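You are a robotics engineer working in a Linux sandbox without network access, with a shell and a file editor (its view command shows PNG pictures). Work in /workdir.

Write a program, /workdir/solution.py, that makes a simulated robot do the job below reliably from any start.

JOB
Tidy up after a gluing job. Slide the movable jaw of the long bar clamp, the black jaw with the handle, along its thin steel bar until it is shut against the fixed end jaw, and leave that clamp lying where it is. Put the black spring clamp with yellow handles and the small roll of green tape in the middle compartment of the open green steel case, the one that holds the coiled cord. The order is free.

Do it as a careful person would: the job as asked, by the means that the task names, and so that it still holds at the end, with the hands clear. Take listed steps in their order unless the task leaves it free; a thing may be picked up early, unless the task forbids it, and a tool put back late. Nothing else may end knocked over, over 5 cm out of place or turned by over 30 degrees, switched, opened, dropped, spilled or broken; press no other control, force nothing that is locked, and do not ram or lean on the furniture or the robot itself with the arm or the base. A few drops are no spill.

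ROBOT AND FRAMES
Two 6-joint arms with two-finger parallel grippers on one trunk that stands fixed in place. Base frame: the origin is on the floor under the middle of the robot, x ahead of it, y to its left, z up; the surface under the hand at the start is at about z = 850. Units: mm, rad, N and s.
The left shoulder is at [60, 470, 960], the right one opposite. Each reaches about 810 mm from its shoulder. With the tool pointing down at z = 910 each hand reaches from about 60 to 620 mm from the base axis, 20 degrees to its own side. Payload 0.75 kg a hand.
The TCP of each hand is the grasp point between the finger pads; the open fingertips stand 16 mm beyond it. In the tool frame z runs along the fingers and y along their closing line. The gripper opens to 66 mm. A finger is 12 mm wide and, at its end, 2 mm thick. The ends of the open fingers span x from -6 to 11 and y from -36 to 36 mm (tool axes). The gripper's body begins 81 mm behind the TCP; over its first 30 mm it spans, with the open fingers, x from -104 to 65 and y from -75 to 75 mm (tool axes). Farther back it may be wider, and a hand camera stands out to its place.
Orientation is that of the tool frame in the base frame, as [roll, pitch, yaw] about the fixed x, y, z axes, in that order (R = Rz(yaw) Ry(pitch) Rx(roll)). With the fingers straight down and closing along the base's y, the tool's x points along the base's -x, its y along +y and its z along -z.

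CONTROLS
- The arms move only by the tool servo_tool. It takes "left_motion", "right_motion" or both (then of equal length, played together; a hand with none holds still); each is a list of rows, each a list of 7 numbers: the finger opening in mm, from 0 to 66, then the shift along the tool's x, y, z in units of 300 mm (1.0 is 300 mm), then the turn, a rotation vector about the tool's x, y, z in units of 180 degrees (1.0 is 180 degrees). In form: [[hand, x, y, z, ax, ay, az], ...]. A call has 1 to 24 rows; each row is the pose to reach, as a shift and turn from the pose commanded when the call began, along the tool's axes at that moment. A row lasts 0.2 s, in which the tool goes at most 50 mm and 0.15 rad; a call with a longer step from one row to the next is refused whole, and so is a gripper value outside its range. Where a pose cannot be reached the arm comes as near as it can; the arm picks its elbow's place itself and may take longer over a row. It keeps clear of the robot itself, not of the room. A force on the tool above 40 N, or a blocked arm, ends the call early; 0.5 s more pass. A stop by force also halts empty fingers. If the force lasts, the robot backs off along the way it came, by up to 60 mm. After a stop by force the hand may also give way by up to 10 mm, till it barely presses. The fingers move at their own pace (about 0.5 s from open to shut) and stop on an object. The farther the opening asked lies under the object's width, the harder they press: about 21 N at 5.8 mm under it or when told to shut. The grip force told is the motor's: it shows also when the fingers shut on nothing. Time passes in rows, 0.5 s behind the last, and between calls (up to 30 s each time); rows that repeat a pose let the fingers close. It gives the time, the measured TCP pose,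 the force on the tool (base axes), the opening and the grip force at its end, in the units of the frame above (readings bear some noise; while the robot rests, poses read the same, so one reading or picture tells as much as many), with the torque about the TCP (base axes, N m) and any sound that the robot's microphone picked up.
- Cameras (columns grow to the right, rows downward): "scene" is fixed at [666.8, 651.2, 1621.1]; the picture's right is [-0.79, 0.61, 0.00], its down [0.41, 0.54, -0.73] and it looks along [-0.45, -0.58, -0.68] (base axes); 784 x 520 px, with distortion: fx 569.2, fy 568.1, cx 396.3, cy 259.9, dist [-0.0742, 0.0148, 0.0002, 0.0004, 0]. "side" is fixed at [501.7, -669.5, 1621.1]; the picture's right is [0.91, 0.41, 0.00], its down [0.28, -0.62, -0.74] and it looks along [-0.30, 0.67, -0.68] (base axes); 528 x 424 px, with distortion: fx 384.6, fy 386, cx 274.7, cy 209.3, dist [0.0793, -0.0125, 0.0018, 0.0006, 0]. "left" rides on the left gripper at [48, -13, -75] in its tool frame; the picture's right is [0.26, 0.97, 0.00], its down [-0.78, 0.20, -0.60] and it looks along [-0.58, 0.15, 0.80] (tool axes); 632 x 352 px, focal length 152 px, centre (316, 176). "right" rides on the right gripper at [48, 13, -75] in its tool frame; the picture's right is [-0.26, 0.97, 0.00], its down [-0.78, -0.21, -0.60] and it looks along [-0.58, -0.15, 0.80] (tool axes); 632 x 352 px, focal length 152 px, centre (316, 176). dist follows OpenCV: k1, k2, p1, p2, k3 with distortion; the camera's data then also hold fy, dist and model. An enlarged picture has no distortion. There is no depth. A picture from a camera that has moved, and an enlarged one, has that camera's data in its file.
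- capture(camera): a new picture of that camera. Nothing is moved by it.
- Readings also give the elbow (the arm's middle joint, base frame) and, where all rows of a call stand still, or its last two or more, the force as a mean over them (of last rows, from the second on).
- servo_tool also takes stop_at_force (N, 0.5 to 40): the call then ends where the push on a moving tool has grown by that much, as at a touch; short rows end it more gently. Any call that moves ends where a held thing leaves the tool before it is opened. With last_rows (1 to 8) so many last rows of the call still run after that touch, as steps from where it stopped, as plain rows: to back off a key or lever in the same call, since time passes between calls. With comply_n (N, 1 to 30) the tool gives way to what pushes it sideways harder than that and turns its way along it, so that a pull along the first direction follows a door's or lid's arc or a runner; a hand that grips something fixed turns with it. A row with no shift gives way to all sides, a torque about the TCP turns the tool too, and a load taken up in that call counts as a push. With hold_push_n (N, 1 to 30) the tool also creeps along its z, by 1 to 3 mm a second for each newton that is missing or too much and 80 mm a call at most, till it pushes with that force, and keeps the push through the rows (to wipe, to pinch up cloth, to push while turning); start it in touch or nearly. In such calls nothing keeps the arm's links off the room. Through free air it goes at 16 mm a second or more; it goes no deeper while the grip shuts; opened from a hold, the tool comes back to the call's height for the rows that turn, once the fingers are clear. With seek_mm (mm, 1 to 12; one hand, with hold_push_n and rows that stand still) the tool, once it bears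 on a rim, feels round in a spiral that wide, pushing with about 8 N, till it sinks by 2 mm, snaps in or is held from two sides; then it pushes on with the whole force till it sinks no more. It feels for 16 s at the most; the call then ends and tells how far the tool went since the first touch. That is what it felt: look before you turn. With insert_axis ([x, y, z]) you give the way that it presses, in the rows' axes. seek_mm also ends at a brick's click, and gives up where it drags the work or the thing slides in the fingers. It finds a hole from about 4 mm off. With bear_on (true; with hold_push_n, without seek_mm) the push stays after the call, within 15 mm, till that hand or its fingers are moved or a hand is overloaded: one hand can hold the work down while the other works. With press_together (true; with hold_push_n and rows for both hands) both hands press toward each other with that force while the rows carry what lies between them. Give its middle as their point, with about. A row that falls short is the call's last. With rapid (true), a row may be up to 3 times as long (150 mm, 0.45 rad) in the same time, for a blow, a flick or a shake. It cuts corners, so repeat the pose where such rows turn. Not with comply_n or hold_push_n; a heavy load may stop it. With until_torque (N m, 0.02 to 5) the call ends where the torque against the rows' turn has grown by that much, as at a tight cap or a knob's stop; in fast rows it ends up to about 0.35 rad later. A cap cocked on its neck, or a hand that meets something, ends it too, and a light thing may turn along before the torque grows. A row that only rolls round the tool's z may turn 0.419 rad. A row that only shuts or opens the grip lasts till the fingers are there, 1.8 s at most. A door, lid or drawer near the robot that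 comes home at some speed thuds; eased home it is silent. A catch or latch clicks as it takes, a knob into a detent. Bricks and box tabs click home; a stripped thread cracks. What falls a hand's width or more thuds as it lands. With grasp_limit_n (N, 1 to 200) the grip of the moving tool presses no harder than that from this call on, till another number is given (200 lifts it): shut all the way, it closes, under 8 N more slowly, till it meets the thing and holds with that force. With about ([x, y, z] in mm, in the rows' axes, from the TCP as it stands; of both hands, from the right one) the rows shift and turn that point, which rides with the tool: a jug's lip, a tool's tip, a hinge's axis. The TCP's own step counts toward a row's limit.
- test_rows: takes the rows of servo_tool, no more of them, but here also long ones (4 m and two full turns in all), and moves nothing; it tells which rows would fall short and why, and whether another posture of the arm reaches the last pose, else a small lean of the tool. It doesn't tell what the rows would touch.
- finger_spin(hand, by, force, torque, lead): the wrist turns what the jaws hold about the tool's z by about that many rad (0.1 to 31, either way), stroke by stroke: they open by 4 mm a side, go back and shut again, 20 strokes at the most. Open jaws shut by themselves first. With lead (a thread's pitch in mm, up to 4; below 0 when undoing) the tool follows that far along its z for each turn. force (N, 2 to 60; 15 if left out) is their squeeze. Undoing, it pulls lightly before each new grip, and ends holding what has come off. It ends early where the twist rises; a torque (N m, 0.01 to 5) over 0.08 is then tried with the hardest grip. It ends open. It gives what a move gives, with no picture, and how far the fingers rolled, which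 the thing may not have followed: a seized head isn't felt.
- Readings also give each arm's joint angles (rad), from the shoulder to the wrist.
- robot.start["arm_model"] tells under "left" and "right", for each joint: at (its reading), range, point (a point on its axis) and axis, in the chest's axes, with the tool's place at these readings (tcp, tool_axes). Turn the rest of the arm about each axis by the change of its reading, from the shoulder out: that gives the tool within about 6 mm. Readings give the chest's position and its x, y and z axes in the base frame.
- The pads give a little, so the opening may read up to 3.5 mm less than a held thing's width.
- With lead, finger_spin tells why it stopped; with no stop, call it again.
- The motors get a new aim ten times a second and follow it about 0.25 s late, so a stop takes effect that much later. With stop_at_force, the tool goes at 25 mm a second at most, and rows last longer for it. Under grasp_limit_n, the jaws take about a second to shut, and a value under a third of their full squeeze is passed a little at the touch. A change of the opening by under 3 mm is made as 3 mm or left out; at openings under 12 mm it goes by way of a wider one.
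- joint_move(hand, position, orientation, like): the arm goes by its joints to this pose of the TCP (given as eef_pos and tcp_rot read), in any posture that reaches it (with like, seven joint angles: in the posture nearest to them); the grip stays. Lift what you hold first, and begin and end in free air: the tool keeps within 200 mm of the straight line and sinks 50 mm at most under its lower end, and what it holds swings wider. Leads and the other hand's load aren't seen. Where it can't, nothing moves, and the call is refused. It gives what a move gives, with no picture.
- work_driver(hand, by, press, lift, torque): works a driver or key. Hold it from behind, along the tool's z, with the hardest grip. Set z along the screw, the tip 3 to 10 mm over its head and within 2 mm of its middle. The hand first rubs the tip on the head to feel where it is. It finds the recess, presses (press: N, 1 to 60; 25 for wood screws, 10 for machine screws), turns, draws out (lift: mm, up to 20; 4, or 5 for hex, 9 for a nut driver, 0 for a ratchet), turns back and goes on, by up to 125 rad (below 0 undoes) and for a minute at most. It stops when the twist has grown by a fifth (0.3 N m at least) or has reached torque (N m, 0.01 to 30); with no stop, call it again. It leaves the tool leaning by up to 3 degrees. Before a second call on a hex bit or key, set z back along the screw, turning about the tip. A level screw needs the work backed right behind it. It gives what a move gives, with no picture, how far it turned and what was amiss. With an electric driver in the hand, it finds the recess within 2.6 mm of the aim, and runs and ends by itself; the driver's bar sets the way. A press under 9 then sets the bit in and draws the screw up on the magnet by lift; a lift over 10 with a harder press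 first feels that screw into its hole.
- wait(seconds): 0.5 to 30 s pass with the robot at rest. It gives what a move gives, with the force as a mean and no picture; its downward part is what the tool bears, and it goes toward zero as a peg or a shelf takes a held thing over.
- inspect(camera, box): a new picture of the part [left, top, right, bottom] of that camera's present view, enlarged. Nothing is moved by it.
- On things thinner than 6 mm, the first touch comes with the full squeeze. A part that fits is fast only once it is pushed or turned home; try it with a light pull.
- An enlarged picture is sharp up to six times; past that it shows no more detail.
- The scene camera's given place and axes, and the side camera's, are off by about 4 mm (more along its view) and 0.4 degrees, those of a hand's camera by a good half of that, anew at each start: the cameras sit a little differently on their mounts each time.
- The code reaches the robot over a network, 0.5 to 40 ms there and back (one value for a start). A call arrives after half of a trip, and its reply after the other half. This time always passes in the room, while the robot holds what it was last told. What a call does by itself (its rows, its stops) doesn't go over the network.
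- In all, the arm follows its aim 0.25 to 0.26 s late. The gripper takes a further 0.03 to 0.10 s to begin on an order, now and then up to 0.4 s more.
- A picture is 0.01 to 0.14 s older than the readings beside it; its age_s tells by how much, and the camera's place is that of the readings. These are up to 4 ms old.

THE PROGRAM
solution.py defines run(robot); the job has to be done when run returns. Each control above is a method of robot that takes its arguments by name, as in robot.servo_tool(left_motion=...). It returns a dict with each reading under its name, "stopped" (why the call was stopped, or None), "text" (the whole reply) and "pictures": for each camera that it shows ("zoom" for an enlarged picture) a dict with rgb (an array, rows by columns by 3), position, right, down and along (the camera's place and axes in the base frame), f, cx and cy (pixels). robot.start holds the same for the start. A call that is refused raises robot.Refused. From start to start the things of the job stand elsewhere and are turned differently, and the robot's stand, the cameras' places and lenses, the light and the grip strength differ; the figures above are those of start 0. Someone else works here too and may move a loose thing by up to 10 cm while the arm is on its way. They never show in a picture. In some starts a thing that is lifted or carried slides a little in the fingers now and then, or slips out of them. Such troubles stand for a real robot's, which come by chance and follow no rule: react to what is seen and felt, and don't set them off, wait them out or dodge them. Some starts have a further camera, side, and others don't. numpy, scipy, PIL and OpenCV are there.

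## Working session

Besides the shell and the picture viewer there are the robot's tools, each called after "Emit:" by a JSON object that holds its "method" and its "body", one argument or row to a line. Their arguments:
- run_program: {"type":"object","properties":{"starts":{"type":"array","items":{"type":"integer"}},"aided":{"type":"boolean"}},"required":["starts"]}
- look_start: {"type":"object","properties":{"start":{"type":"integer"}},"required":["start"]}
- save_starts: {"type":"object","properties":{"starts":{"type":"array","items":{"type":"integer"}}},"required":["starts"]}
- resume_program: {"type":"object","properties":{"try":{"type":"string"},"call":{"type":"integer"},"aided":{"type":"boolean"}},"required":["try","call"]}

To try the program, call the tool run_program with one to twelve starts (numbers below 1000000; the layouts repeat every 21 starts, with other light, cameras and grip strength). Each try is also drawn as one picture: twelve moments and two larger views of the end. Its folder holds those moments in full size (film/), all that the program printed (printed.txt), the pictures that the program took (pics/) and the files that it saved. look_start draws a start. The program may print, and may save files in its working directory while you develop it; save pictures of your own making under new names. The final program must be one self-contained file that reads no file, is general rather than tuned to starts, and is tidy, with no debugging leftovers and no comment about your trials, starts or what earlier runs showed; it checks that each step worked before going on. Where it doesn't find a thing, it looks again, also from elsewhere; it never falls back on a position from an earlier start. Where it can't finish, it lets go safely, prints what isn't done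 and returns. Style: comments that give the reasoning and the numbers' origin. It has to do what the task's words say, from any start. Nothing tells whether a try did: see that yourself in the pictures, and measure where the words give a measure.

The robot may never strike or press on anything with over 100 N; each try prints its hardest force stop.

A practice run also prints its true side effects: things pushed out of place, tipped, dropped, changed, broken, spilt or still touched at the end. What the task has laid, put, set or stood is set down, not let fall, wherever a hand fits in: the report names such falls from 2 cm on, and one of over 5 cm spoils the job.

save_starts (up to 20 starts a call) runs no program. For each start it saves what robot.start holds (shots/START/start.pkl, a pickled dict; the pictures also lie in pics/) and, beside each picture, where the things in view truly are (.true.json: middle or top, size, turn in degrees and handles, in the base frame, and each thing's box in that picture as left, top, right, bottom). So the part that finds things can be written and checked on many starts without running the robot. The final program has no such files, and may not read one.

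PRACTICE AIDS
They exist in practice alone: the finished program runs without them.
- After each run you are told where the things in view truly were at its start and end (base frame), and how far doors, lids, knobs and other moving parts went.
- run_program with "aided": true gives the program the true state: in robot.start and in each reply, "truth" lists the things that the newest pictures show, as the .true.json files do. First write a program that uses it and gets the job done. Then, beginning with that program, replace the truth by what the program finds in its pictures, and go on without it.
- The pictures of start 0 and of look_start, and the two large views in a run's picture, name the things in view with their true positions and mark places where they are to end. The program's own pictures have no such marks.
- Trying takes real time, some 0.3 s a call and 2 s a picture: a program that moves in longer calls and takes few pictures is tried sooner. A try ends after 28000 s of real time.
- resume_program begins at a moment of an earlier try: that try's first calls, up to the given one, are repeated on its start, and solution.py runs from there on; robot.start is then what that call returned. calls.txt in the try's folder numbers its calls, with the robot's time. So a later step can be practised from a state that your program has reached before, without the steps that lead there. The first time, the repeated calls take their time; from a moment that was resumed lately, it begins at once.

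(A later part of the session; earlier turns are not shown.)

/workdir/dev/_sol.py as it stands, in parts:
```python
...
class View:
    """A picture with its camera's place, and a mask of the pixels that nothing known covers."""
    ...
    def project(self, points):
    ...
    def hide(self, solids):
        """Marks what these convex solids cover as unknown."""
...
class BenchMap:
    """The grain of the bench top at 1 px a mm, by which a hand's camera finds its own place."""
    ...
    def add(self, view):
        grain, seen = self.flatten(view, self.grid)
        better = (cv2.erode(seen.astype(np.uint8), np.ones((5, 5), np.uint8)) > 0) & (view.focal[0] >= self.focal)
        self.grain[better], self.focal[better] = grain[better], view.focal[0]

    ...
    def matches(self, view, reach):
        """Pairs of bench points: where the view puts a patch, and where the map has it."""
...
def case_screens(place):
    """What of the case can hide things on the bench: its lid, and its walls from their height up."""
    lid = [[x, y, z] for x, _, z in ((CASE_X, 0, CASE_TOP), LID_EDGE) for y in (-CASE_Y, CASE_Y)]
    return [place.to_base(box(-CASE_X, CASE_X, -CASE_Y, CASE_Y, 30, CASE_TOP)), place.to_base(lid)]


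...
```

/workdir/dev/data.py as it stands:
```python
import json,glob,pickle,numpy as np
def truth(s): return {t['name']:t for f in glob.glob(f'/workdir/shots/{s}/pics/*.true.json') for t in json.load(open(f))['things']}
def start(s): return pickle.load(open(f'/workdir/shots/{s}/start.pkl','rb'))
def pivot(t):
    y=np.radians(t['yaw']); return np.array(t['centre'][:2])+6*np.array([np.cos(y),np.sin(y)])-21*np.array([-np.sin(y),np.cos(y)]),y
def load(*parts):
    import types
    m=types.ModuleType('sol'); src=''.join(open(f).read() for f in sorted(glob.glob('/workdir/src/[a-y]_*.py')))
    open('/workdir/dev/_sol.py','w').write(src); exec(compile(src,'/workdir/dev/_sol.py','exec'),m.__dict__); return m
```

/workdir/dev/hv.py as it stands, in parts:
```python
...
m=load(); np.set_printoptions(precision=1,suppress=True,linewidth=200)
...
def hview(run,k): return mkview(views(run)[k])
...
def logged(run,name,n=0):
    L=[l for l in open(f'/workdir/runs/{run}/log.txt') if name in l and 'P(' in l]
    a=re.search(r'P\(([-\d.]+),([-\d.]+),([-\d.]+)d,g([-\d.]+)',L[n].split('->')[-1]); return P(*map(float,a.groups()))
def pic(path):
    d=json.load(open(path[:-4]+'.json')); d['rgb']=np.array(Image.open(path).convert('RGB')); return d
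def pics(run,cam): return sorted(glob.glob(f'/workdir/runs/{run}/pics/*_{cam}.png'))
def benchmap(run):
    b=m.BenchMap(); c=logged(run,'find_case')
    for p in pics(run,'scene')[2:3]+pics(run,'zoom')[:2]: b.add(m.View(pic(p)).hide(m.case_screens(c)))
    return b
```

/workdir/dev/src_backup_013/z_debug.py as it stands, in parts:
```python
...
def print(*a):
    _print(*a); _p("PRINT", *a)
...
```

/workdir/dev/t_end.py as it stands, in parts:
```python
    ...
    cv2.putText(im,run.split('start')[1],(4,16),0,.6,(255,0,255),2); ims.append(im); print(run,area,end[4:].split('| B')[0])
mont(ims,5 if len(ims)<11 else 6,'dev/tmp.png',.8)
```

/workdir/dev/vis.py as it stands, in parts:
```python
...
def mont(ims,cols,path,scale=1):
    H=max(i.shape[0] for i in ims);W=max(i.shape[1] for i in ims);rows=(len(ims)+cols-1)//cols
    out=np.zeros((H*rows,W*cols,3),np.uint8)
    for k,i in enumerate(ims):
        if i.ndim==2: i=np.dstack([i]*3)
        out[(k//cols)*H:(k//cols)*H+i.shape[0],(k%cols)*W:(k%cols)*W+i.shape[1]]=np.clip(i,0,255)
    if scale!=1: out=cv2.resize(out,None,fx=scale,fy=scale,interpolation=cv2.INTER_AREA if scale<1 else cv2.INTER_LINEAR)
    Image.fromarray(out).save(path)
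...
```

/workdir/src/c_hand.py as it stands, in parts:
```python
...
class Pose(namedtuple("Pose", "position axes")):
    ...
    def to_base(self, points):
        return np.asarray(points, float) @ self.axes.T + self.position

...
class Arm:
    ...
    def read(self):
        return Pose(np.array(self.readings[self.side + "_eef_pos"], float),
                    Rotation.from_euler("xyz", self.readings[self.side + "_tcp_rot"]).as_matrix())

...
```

```bash
cd /workdir && sed -n '59,68p;240,275p' runs/015_start217/log.txt | cut -c1-175; echo; python3 - <<'EOF'
import glob,re,numpy as np
rows=[]
for f in sorted(glob.glob('runs/01[2345]*/log.txt')):
    L=open(f).read().split('\n'); seen=set()
    for i,l in enumerate(L):
        if l.startswith('look'):
            side=l.split()[1]; ok='fix=True' in l
            v=[np.array(x.split(),float) for x in re.findall(r'\[([^\]]*)\]',l)]
            kind='case' if '* missing' in L[i+1] else 'other'
            rows.append((f.split('/')[1],kind,ok,side in seen,v[0],v[1]))
            if ok: seen.add(side)
for kind in ('case','other'):
  for later in (False,True):
    r=[x for x in rows if x[1]==kind and x[2] and x[3]==later]
    if r:
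        d=np.array([np.linalg.norm(x[4]) for x in r]); a=np.array([np.linalg.norm(x[5]) for x in r])
        print(kind,later,len(r),'d',np.percentile(d,[50,90,99,100]).round(1),'a',np.percentile(a,[50,90,99,100]).round(1), 'nofix',sum(1 for x in rows if x[1]==kind and not x[2]))
        if later: print([ (x[0],x[4].tolist()) for x in r if np.linalg.norm(x[4])>9])
EOF
```

```text
mv l t=63.6 by [  3.7  -3.3 -12. ] to [[504.4  44.5 893.3] yaw -136 lean [ -6.6 -22.1]] err [-2.  -0.6  1.7] 0.2d F [-19.   21.6  -0.9] w 32.6 q7 -1.55 st 573   
mv l t=64.5 by [  5.2  -2.2 -12. ] to [[507.5  41.7 883. ] yaw -136 lean [ -6.6 -22.1]] err [-0.9 -2.4  0.3] 0.1d F [-21.   21.5  -0.6] w 32.6 q7 -1.55 st 577   
mv l t=65.4 by [ 3.5  0.  -8.8] to [[510.1  39.3 874.6] yaw -136 lean [ -6.6 -22.1]] err [ 3.  -2.2  3.6] 1.1d F [ 4.4 -6.8  5.1] w 32.6 q7 -1.55 st 578   
mv l t=66.2 by [-3.   2.2 -3.6] to [[510.1  39.3 874.6] yaw -136 lean [ -6.6 -22.1]] err [ 1.6  2.2 -0.9] 0.5d F [-4.9  5.9  2.3] w 32.6 q7 -1.54 st 577   
grip l 0.0 -> 15.6 33.0 [[512.1  41.1 873.4] yaw -136 lean [ -6.2 -22.4]]
  * take left G([[-23.3  28.7  24.6] yaw 169 lean [-21.9  -7.5]] o32 w13) P(547.0,41.6,54.4d,g0.0,z850) -> None 0.0s
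  * pick left spring clamp G([[-23.3  28.7  24.6] yaw 169 lean [-21.9  -7.5]] o32 w13) -> P(547.0,41.6,54.4d,g0.0,z850) 1.3s
mv l t=68.6 by [ 0.  0. 60.] to [[512.1  41.1 933.4] yaw -135 lean [ -9.2 -25.8]] err [ -2.3   0.6 -29.9] 2.6d F [ 21.2 -23.   -1. ] w 7.1 q7 -1.55 st 574   
mv l t=69.5 by [ 2.3 -0.6 29.9] to [[512.1  41.1 933.4] yaw -135 lean [ -9.2 -25.8]] err [ -1.9   0.5 -28.4] 2.5d F [ 12.8 -13.8   3.8] w 0.0 q7 -1.55 st 574 stopped in row 1 
  ! put the left hand was stopped, as the held thing left the tool
mv l t=203.1 by [  0.2  -0.1 -12. ] to [[391.   63.9 896.9] yaw -120 lean [ 0. -0.]] err [ 2.2 -1.5  2.7] 0.6d F [-2.1  2.9  2.8] w 66.0 q7 -1.27 st 556   
mv l t=204.1 by [ -2.    1.4 -12. ] to [[391.2  63.8 887.6] yaw -120 lean [ 0. -0.]] err [0.6 0.8 1.3] 0.2d F [ 3.1 -4.1  5.7] w 66.0 q7 -1.27 st 554   
mv l t=205.0 by [ -0.4  -0.9 -12. ] to [[391.3  63.7 876.9] yaw -120 lean [ 0. -0.]] err [ 0.4  0.5 -0.5] 0.2d F [ 4.4 -4.5  5. ] w 66.0 q7 -1.27 st 551   
mv l t=205.7 by [-0.3 -0.5 -4.4] to [[391.4  63.6 872. ] yaw -120 lean [ 0. -0.]] err [ 0.2  0.5 -2.1] 0.2d F [ 5.2 -6.4  4.5] w 66.0 q7 -1.27 st 549   
grip l 0.0 -> 55.1 33.1 [[391.7  64.1 869.5] yaw -120 lean [-0.1 -0. ]]
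  * take left G([[10.  0. 22.] yaw 180 lean [-0. -0.]] o66 w54) P(386.5,55.0,60.3d,g0.0,z850) -> None 0.0s
  * pick left spring clamp G([[10.  0. 22.] yaw 180 lean [-0. -0.]] o66 w54) -> P(386.5,55.0,60.3d,g0.0,z850) 0.6s
mv l t=209.4 by [  0.   0. 120.] to [[391.7  64.1 989.5] yaw -120 lean [-2.8 -2.2]] err [ -1.3   2.1 -25.1] 3.2d F [ 2.4 -2.7  1. ] w 0.0 q7 -1.27 st 572 stopped in row 5 (lef
  ! put the left hand was stopped, as the held thing left the tool
PRINT Setback: the left hand was stopped, as the held thing left the tool.
grip l 12.0 -> 11.9 0.1 [[390.   65.9 964.4] yaw -120 lean [-0.2 -0.2]]
mv l t=211.6 by [-0.2  0.1 43. ] to [[ 389.8   66.1 1007.4] yaw -120 lean [-0.2 -0.2]] err [-0.9  0.9  5.3] 0.8d F [-20.8  23.9 -11.1] w 11.9 q7 -1.27 st 587   
  * release left -> None 0.0s
  * let_go  -> None 0.0s
mv l t=215.4 by [-38.9 281.7  59.3] to [[ 350.   348.6 1072. ] yaw -23 lean [ 0. -0.]] err [ 3.9 -3.6 -6.7] 1.2d F [14.6 -7.5  4.2] w 66.0 q7 -0.02 st 444   
mv l t=216.3 by [-3.9  3.6  6.7] to [[ 350.   348.6 1072. ] yaw -23 lean [ 0. -0.]] err [0.2 1.9 0.6] 0.3d F [13.6 -6.8  2.7] w 66.0 q7 -0.02 st 442   
look l #21 fix=True d [-1.3  0.4 -7.3] [-0.4  0.5  0.7] off [-18.8  23.4  18.6] tw [-1.3  1.9  4.9]
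  * missing  -> ['spring clamp'] 0.3s
mv l t=218.5 by [-219.  -120.9   34.7] to [[ 130.  230. 1100.] yaw -0 lean [ 0. -0.]] err [-2.6  0.7 -3. ] 1.3d F [-0.8  5.  -8.7] w 66.0 q7 1.22 st 421   
mv l t=219.2 by [ 2.6 -0.7  3. ] to [[ 130.  230. 1100.] yaw -0 lean [ 0. -0.]] err [-1.1 -1.6  1.1] 0.5d F [ -3.    6.4 -10.3] w 66.0 q7 1.19 st 424   
  * find_loose  spring clamp -> S(P(386.0,66.0,60.0d,g0.0,z850) m=0.70 sh=1.00) 0.6s
  * plan spring clamp -> left G([[10.8  1.2 26.3] yaw 0 lean [-6.9 -5.7]] o66 w54) P(339.6,333.7,6.0d,g0.0,z862) 0.1s
mv l t=223.0 by [ 258.1 -150.4 -146.8] to [[387.   78.  954.3] yaw 60 lean [ 1.5 -8.8]] err [-2.1 -0.1  3.6] 0.8d F [-14.4  18.4  -5.2] w 66.0 q7 1.92 st 542   
look l #22 fix=True d [-2.1  0.5 -1.1] [-1.1  0.4 -0.3] off [-16.2   7.1   1.5] tw [-2.4  1.6  3.7]
  * follow_loose  spring clamp P(386.0,66.0,60.0d,g0.0,z850) -> S(P(386.0,68.0,60.0d,g0.0,z850) m=0.69 sh=0.73) 0.0s
mv l t=224.2 by [  4.2   1.7 -47.5] to [[387.   80.  909.3] yaw 60 lean [ 1.5 -8.8]] err [ 4.2 -2.   5.1] 0.5d F [ 2.6 -3.8  6.5] w 66.0 q7 1.95 st 535   
mv l t=224.9 by [-4.2  2.  -5.1] to [[387.   80.  909.3] yaw 60 lean [ 1.5 -8.8]] err [ 1.4  1.4 -5.5] 0.4d F [ 5.5 -7.2  5.4] w 66.0 q7 1.96 st 529   
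mv l t=225.6 by [-1.4 -1.4  5.5] to [[387.   80.  909.3] yaw 60 lean [ 1.5 -8.8]] err [-1.   0.7 -5.9] 0.4d F [-0.9  2.  -1.9] w 66.0 q7 1.96 st 529   
look l #23 fix=True d [ 0.3 -1.3 -0.7] [ 0.4 -0.3  0.2] off [-15.9   5.8   0.8] tw [-2.   1.2  3.9]
  * follow_loose  spring clamp P(386.0,68.0,60.0d,g0.0,z850) -> S(P(386.6,66.5,59.6d,g0.0,z850) m=0.74 sh=0.50) 0.0s
mv l t=226.8 by [  2.2  -1.4 -12. ] to [[388.4  78.1 890.7] yaw 60 lean [ 1.5 -8.8]] err [-0.7 -2.8 11.4] 0.8d F [ 0.8 -1.7  5.7] w 66.0 q7 1.95 st 529   
mv l t=227.7 by [  0.8   2.8 -12. ] to [[388.5  78.  890.1] yaw 60 lean [ 1.5 -8.8]] err [-0.5 -1.3  1.5] 0.4d F [ 1.8 -3.7  6.4] w 66.0 q7 1.94 st 526   
mv l t=228.7 by [  2.4   0.1 -12. ] to [[390.4  76.8 879.6] yaw 60 lean [ 1.5 -8.8]] err [-2.5  0.9 -2.9] 0.6d F [-5.3  5.3  3. ] w 66.0 q7 1.95 st 525   
grip l 0.0 -> 56.1 32.4 [[388.8  77.2 876.5] yaw 59 lean [ 1.5 -8.6]]
  * take left G([[10.8  1.2 26.3] yaw 0 lean [-6.9 -5.7]] o66 w54) P(386.6,66.5,59.6d,g0.0,z850) -> None 0.0s
  * pick left spring clamp G([[10.8  1.2 26.3] yaw 0 lean [-6.9 -5.7]] o66 w54) -> P(386.6,66.5,59.6d,g0.0,z850) 0.6s

case True 69 d [ 4.2 11.  26.4 30. ] a [0.7 1.7 2.4 2.5] nofix 32
[('012_start6', [-0.3, 4.2, -9.7]), ('013_start105', [-5.9, 13.1, 5.7]), ('013_start105', [2.0, -8.7, -1.3]), ('013_start116', [-7.0, 3.7, 17.9]), ('013_start120', [0.9, -10.1, 0.3]), ('014_start211', [-5.3, -6.9, -3.5]), ('014_start212', [2.6, 2.5, 24.5]), ('014_start212', [-0.4, -6.6, -9.0]), ('014_start216', [1.0, 4.9, -13.4]), ('014_start216', [-1.1, 3.1, 8.4]), ('014_start221', [-5.0, 5.8, 7.8]), ('015_start217', [-3.8, 15.8, 25.2]), ('015_start217', [1.7, -9.8, -0.2]), ('015_start238', [-2.8, 9.2, 2.3]), ('015_start269', [1.3, 20.3, 2.6])]
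other False 90 d [ 9.6 16.2 21.6 25.3] a [ 4.   6.2 10.  10. ] nofix 91
other True 535 d [ 1.4  4.7 13.8 17.3] a [0.4 1.5 2.7 4.2] nofix 91
[('012_start6', [-1.5, -2.5, 9.2]), ('012_start8', [-5.5, 5.8, 4.5]), ('012_start9', [-3.6, -3.2, -13.4]), ('012_start9', [-12.0, 9.4, -8.2]), ('013_start119', [4.1, -10.8, 3.2]), ('013_start123', [-0.4, -7.7, 6.0]), ('013_start123', [-0.8, 7.8, -5.0]), ('014_start216', [-1.1, -3.1, 8.7]), ('014_start217', [9.2, -9.6, -3.8]), ('014_start219', [-3.6, -7.0, -13.6]), ('014_start219', [-6.8, 10.9, -7.7]), ('015_start240', [-11.0, 7.5, -6.1]), ('015_start261', [-8.8, 7.8, -7.1])]
```

```bash
cd /workdir && cat dev/hv.py; ls runs/015_start217/pics | head -50 | tr '\n' ' '; echo; grep -n "^look\|measure\|plan " runs/015_start240/log.txt | cut -c1-150
```

```text
from data import *; from vis import *
m=load(); np.set_printoptions(precision=1,suppress=True,linewidth=200)
def mkview(d):
    v=m.View(dict(rgb=d['rgb'],position=d['position'],right=d['axes'][0],down=d['axes'][1],along=d['axes'][2],f=d['focal'][0],cx=d['centre'][0]+.5,cy=d['centre'][1]+.5)); v.free=d['free'].astype(np.float32); return v
_c={}
def views(run):
    if run not in _c: _c[run]=pickle.load(open(f'/workdir/runs/{run}/views.pkl','rb'))
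    return _c[run]
def hview(run,k): return mkview(views(run)[k])
def outline(v,parts,place,im=None,col=(255,0,255)):
    im=gam(v.rgb,.7).copy() if im is None else im
    for pts,c in parts:
        h=cv2.convexHull(np.round(np.clip(v.project(place.to_base(pts)),-3000,3000)).astype(np.int32)); cv2.polylines(im,[h],True,col if c!='black' else (0,255,255),1)
    return im
def cmap(v,c):
    x=v.colour(c); return np.dstack([np.clip(x,0,1)*255,np.clip(x,0,1)*255,np.clip(-x,0,1)*120]).astype(np.uint8)
def P(x,y,a=0,g=0,z=850): return m.Place(x,y,np.radians(a),g,z)
import re,os
from PIL import Image
def logfix(run,k):
    for l in open(f'/workdir/runs/{run}/log.txt'):
        if l.startswith('look') and l.split()[2]==f'#{k}':
            a=re.findall(r'\[([^\[\]]*)\]',l); return np.array(a[2].split(),float),np.radians(np.array(a[3].split(),float))
def logged(run,name,n=0):
    L=[l for l in open(f'/workdir/runs/{run}/log.txt') if name in l and 'P(' in l]
    a=re.search(r'P\(([-\d.]+),([-\d.]+),([-\d.]+)d,g([-\d.]+)',L[n].split('->')[-1]); return P(*map(float,a.groups()))
def pic(path):
    d=json.load(open(path[:-4]+'.json')); d['rgb']=np.array(Image.open(path).convert('RGB')); return d
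def pics(run,cam): return sorted(glob.glob(f'/workdir/runs/{run}/pics/*_{cam}.png'))
def benchmap(run):
    b=m.BenchMap(); c=logged(run,'find_case')
    for p in pics(run,'scene')[2:3]+pics(run,'zoom')[:2]: b.add(m.View(pic(p)).hide(m.case_screens(c)))
    return b
000_left.json 000_left.png 000_right.json 000_right.png 000_scene.json 000_scene.png 000_side.json 000_side.png 003_scene.json 003_scene.png 004_scene.json 004_scene.png 005_side.json 005_side.png 006_zoom.json 006_zoom.png 007_zoom.json 007_zoom.png 011_left.json 011_left.png 014_left.json 014_left.png 026_left.json 026_left.png 045_left.json 045_left.png 051_left.json 051_left.png 056_left.json 056_left.png 074_left.json 074_left.png 079_scene.json 079_scene.png 080_zoom.json 080_zoom.png 086_left.json 086_left.png 088_left.json 088_left.png 092_left.json 092_left.png 106_left.json 106_left.png 121_left.json 121_left.png 125_left.json 125_left.png 138_left.json 138_left.png 
7:  * plan tape -> left G([[-23.5   8.5  23.8] yaw -110 lean [ -3.9 -10.8]] o34 w16) P(437.0,401.9,99.4d,g0.0,z864) 0.6s
10:look l #0 fix=True d [ 6.4 -2.5  6.7] [-1.  -2.1 -0.2] off [ 6.4 -2.5  6.7] tw [-1.  -2.1 -0.2]
14:look l #1 fix=True d [ 0.1 -0.7 -0.9] [ 0.   0.1 -0.2] off [ 6.5 -3.2  5.8] tw [-1.  -1.9 -0.5]
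27:look l #2 fix=False d [0. 0. 0.] [0. 0. 0.] off [ 6.5 -3.2  5.8] tw [ 0.5 -2.1 -0.5]
47:look l #3 fix=False d [0. 0. 0.] [0. 0. 0.] off [ 6.5 -3.2  5.8] tw [ 0.5 -2.1 -0.5]
49:  * plan spring clamp -> right G([[-23.3 -28.7  25.5] yaw 11 lean [21.9 -7.5]] o32 w13) P(430.0,70.0,361.6d,g0.0,z850) 2.2s
53:look r #4 fix=True d [10.6 -5.4  9.5] [ 6.4  5.1 -5.4] off [10.6 -5.4  9.5] tw [ 6.4  5.1 -5.4]
57:look r #5 fix=True d [-0.5 -0.9 -3.6] [-0.1 -0.1 -1. ] off [10.2 -6.3  5.9] tw [ 6.3  5.1 -6.4]
62:look r #6 fix=True d [ 0.1  0.3 -0.2] [-0.  -0.1 -0.1] off [10.3 -5.9  5.7] tw [ 6.2  5.1 -6.5]
75:look r #7 fix=True d [-0.8  2.5  2.2] [ 0.  -0.1  0.5] off [ 9.5 -3.5  7.9] tw [ 4.8  6.4 -5.9]
90:  * plan spring clamp -> left G([[10.  0. 22.] yaw 0 lean [-0. -0.]] o66 w54) P(418.3,333.0,5.1d,g0.0,z862) 0.1s
97:look l #8 fix=True d [ 0.9  2.2 -2.3] [ 0.5 -0.2  0.5] off [ 7.4 -1.   3.5] tw [-0.1 -2.3 -0. ]
101:look l #9 fix=True d [ 0.2 -0.6 -0.4] [ 0.1 -0.1 -0. ] off [ 7.6 -1.5  3.2] tw [-0.  -2.4 -0.1]
115:look l #10 fix=False d [0. 0. 0.] [0. 0. 0.] off [ 7.3 -1.9  3.8] tw [ 1.  -2.1 -0.2]
133:look l #11 fix=True d [1.7 5.  1. ] [ 0.8 -0.1  0.6] off [9.  3.1 4.8] tw [ 1.7 -2.2  0.4]
140:look r #12 fix=True d [-11.    7.5  -6.1] [-1.   0.  -0.3] off [-1.   2.4  0.2] tw [ 6.7  1.9 -6.6]
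142:  * measure  -> right 1.2s
148:look l #13 fix=True d [-1.7  1.8 -2.4] [0.6 0.1 0.7] off [ 4.9 -1.3  3.3] tw [-0.4 -1.8  0.3]
158:look r #14 fix=True d [0.4 0.1 0.6] [ 0.  -0.   0.2] off [-0.5  2.5  0.8] tw [ 6.8  1.7 -6.4]
160:  * measure  -> right 0.6s
164:look r #15 fix=True d [-1.3 -1.9  0.2] [-0.5 -0.3 -1.8] off [-1.5  0.3  1.2] tw [ 5.7  3.2 -8.2]
191:look r #16 fix=True d [ 0.1 -0.1 -0.2] [ 0. -0. -0.] off [-0.4  2.4  0.6] tw [ 6.8  1.6 -6.4]
193:  * measure  -> right 0.6s
```

```bash
cd /workdir && cat > dev/t_casefix.py <<'EOF'
from hv import *
import sys
ims=[]
for run in sys.argv[1:]:
    L=open(f'runs/{run}/log.txt').read().split('\n')
    b=benchmap(run); c=logged(run,'find_case')
    for i,l in enumerate(L):
        if l.startswith('look') and '* missing' in L[i+1] and 'fix=True' in l:
            k=int(l.split()[2][1:]); v=hview(run,k)
            pairs=b.matches(v,4); 
            im=gam(v.rgb,.7).copy()
            for p in v.project(pairs[:,1]): cv2.circle(im,tuple(int(x) for x in p),2,(0,255,255),-1)
            for e in m.CASE_EDGES:
                q=v.project(c.to_base(np.linspace(*np.array(e,float),20))); cv2.polylines(im,[np.round(q).astype(np.int32)],False,(255,0,255),1)
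            cv2.putText(im,f'{run} {len(pairs)} '+l[l.index(' d '):l.index(']')+1],(4,16),0,.5,(255,255,0),1); ims.append(im); break
mont(ims,2,'dev/tmp.png',1)
EOF
python3 dev/t_casefix.py 015_start217 014_start212 015_start269 013_start116 015_start240 014_start210
```

```text
(no output)
```

View /workdir/dev/tmp.png

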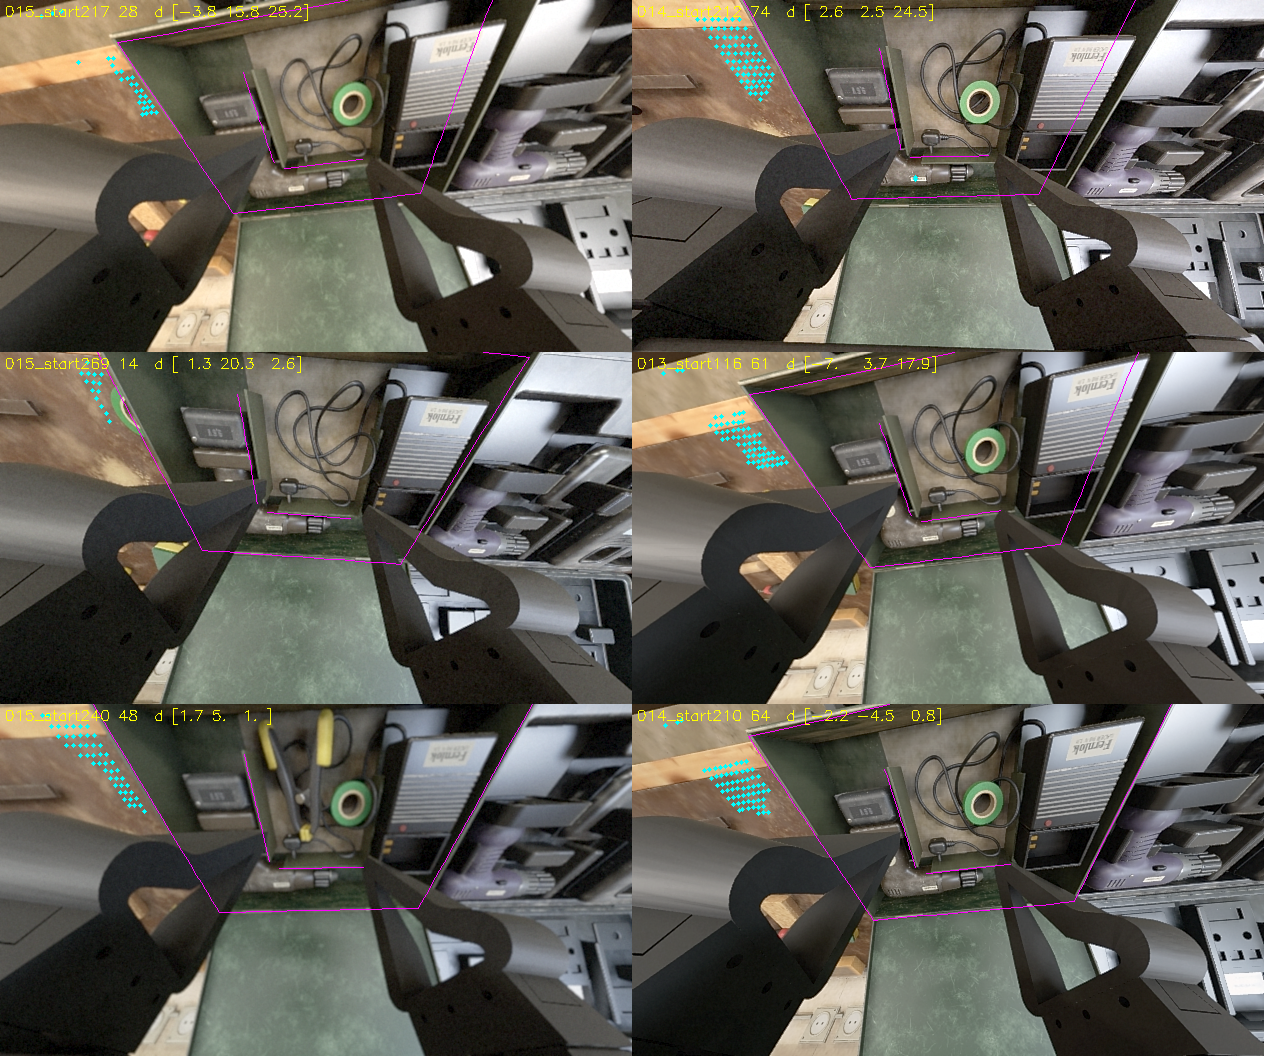

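```bash
cd /workdir && cat > dev/t_spread.py <<'EOF'
from hv import *
import sys
from multiprocessing import Pool
def one(run):
    L=open(f'runs/{run}/log.txt').read().split('\n'); out=[]
    b=m.BenchMap(); c=logged(run,'find_case')
    for p in pics(run,'scene')[2:3]+pics(run,'zoom'): b.add(m.View(pic(p)).hide(m.case_screens(c)))
    for i,l in enumerate(L):
        if l.startswith('look') and 'fix=True' in l:
            k=int(l.split()[2][1:]); v=hview(run,k); pairs=b.matches(v,4)
            if len(pairs)<5: continue
            rays=pairs[:,0]-v.position; rays/=np.linalg.norm(rays,axis=1,keepdims=True)
            s=np.linalg.svd(rays-rays.mean(0),compute_uv=False)/np.sqrt(len(rays))
            kind='case' if '* missing' in L[i+1] else 'loose' if 'follow_loose' in L[i+1] else 'clamp' if 'follow_clamp' in L[i+1] else 'settle'
            d=np.linalg.norm(np.array(re.findall(r'\[([^\]]*)\]',l)[0].split(),float))
            out.append((kind,len(pairs),s[0],s[1],d,run,k))
    return out
R=sum(Pool(8).map(one,[r[5:] for r in sorted(glob.glob('runs/01[345]*'))]),[])
for kind in ('case','loose','clamp','settle'):
    r=np.array([x[1:5] for x in R if x[0]==kind]); print(kind,len(r)); 
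    for j,n in enumerate(('n','s0','s1','d')): print('  ',n,np.round(np.percentile(r[:,j],[0,2,10,50,90,100]),3).tolist())
print([(x[0],x[1],round(x[2],2),round(x[3],2),round(x[4]),x[5][-6:],x[6]) for x in R if x[0]!='case' and x[3]<0.12])
print([(x[1],round(x[2],2),round(x[3],2),round(x[4])) for x in R if x[0]=='case' and x[4]>9])
EOF
nproc; python3 dev/t_spread.py
```

```text
2
case 54
   n [25.0, 39.12, 56.6, 72.0, 95.9, 114.0]
   s0 [0.044, 0.05, 0.055, 0.074, 0.104, 0.157]
   s1 [0.016, 0.021, 0.026, 0.032, 0.041, 0.055]
   d [0.648, 0.708, 1.078, 4.933, 11.097, 29.985]
loose 315
   n [25.0, 53.84, 92.8, 154.0, 212.6, 267.0]
   s0 [0.179, 0.229, 0.347, 0.441, 0.519, 0.655]
   s1 [0.053, 0.08, 0.118, 0.248, 0.341, 0.413]
   d [0.141, 0.3, 0.539, 1.507, 9.3, 25.345]
clamp 108
   n [115.0, 120.14, 131.7, 171.0, 196.6, 243.0]
   s0 [0.298, 0.313, 0.343, 0.423, 0.515, 0.555]
   s1 [0.22, 0.236, 0.249, 0.279, 0.303, 0.312]
   d [0.141, 0.18, 0.311, 1.089, 11.805, 15.446]
settle 74
   n [64.0, 69.46, 89.3, 129.0, 176.8, 204.0]
   s0 [0.366, 0.377, 0.398, 0.443, 0.664, 0.7]
   s1 [0.135, 0.141, 0.158, 0.202, 0.281, 0.347]
   d [0.7, 0.863, 1.194, 2.649, 4.467, 7.346]
[('loose', 94, np.float64(0.42), np.float64(0.11), 1, 'art109', 8), ('loose', 108, np.float64(0.37), np.float64(0.1), 4, 'art115', 0), ('loose', 172, np.float64(0.37), np.float64(0.11), 0, 'art115', 1), ('loose', 152, np.float64(0.39), np.float64(0.11), 9, 'art116', 0), ('loose', 100, np.float64(0.35), np.float64(0.12), 8, 'art117', 6), ('loose', 91, np.float64(0.42), np.float64(0.11), 3, 'art121', 6), ('loose', 87, np.float64(0.32), np.float64(0.09), 10, 'art123', 6), ('loose', 174, np.float64(0.18), np.float64(0.09), 10, 'art215', 0), ('loose', 142, np.float64(0.28), np.float64(0.11), 16, 'art216', 0), ('loose',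 227, np.float64(0.26), np.float64(0.12), 2, 'art216', 1), ('loose', 73, np.float64(0.37), np.float64(0.08), 3, 'art217', 11), ('loose', 71, np.float64(0.39), np.float64(0.08), 1, 'art217', 12), ('loose', 168, np.float64(0.22), np.float64(0.11), 9, 'art218', 4), ('loose', 132, np.float64(0.19), np.float64(0.11), 1, 'art218', 5), ('loose', 101, np.float64(0.33), np.float64(0.09), 1, 'art218', 6), ('loose', 151, np.float64(0.37), np.float64(0.1), 6, 'art221', 0), ('loose', 197, np.float64(0.37), np.float64(0.12), 8, 'art227', 4), ('loose', 65, np.float64(0.24), np.float64(0.09), 2, 'art227', 5), ('loose', 65, np.float64(0.23), np.float64(0.09), 1, 'art227', 6), ('loose', 102, np.float64(0.18), np.float64(0.12), 5, 'art227', 7), ('loose', 133, np.float64(0.39), np.float64(0.09), 2, 'art230', 4), ('loose', 34, np.float64(0.48), np.float64(0.06), 1, 'art230', 5), ('loose', 133, np.float64(0.39), np.float64(0.08), 1, 'art230', 6), ('loose', 33, np.float64(0.45), np.float64(0.06), 1, 'art230', 7), ('loose', 130, np.float64(0.39), np.float64(0.08), 1, 'art230', 8), ('loose', 26, np.float64(0.43), np.float64(0.05), 1, 'art230', 9), ('loose', 124, np.float64(0.39), np.float64(0.08), 1, 'art230', 10), ('loose', 25, np.float64(0.37), np.float64(0.09), 2, 'art230', 11), ('loose', 126, np.float64(0.39), np.float64(0.08), 1, 'art230', 12), ('loose', 33, np.float64(0.43), np.float64(0.05), 1, 'art230', 13), ('loose', 112, np.float64(0.43), np.float64(0.1), 4, 'art230', 14), ('loose', 39, np.float64(0.49), np.float64(0.1), 4, 'art230', 15), ('loose', 113, np.float64(0.33), np.float64(0.11), 3, 'art269', 10)]
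[(76, np.float64(0.07), np.float64(0.03), 15), (99, np.float64(0.07), np.float64(0.04), 9), (61, np.float64(0.07), np.float64(0.03), 20), (114, np.float64(0.1), np.float64(0.05), 10), (100, np.float64(0.08), np.float64(0.03), 9), (78, np.float64(0.14), np.float64(0.05), 25), (80, np.float64(0.11), np.float64(0.04), 11), (75, np.float64(0.09), np.float64(0.03), 9), (68, np.float64(0.06), np.float64(0.03), 11), (39, np.float64(0.05), np.float64(0.03), 30), (74, np.float64(0.15), np.float64(0.05), 10), (72, np.float64(0.07), np.float64(0.03), 10), (25, np.float64(0.1), np.float64(0.02), 21)]
```

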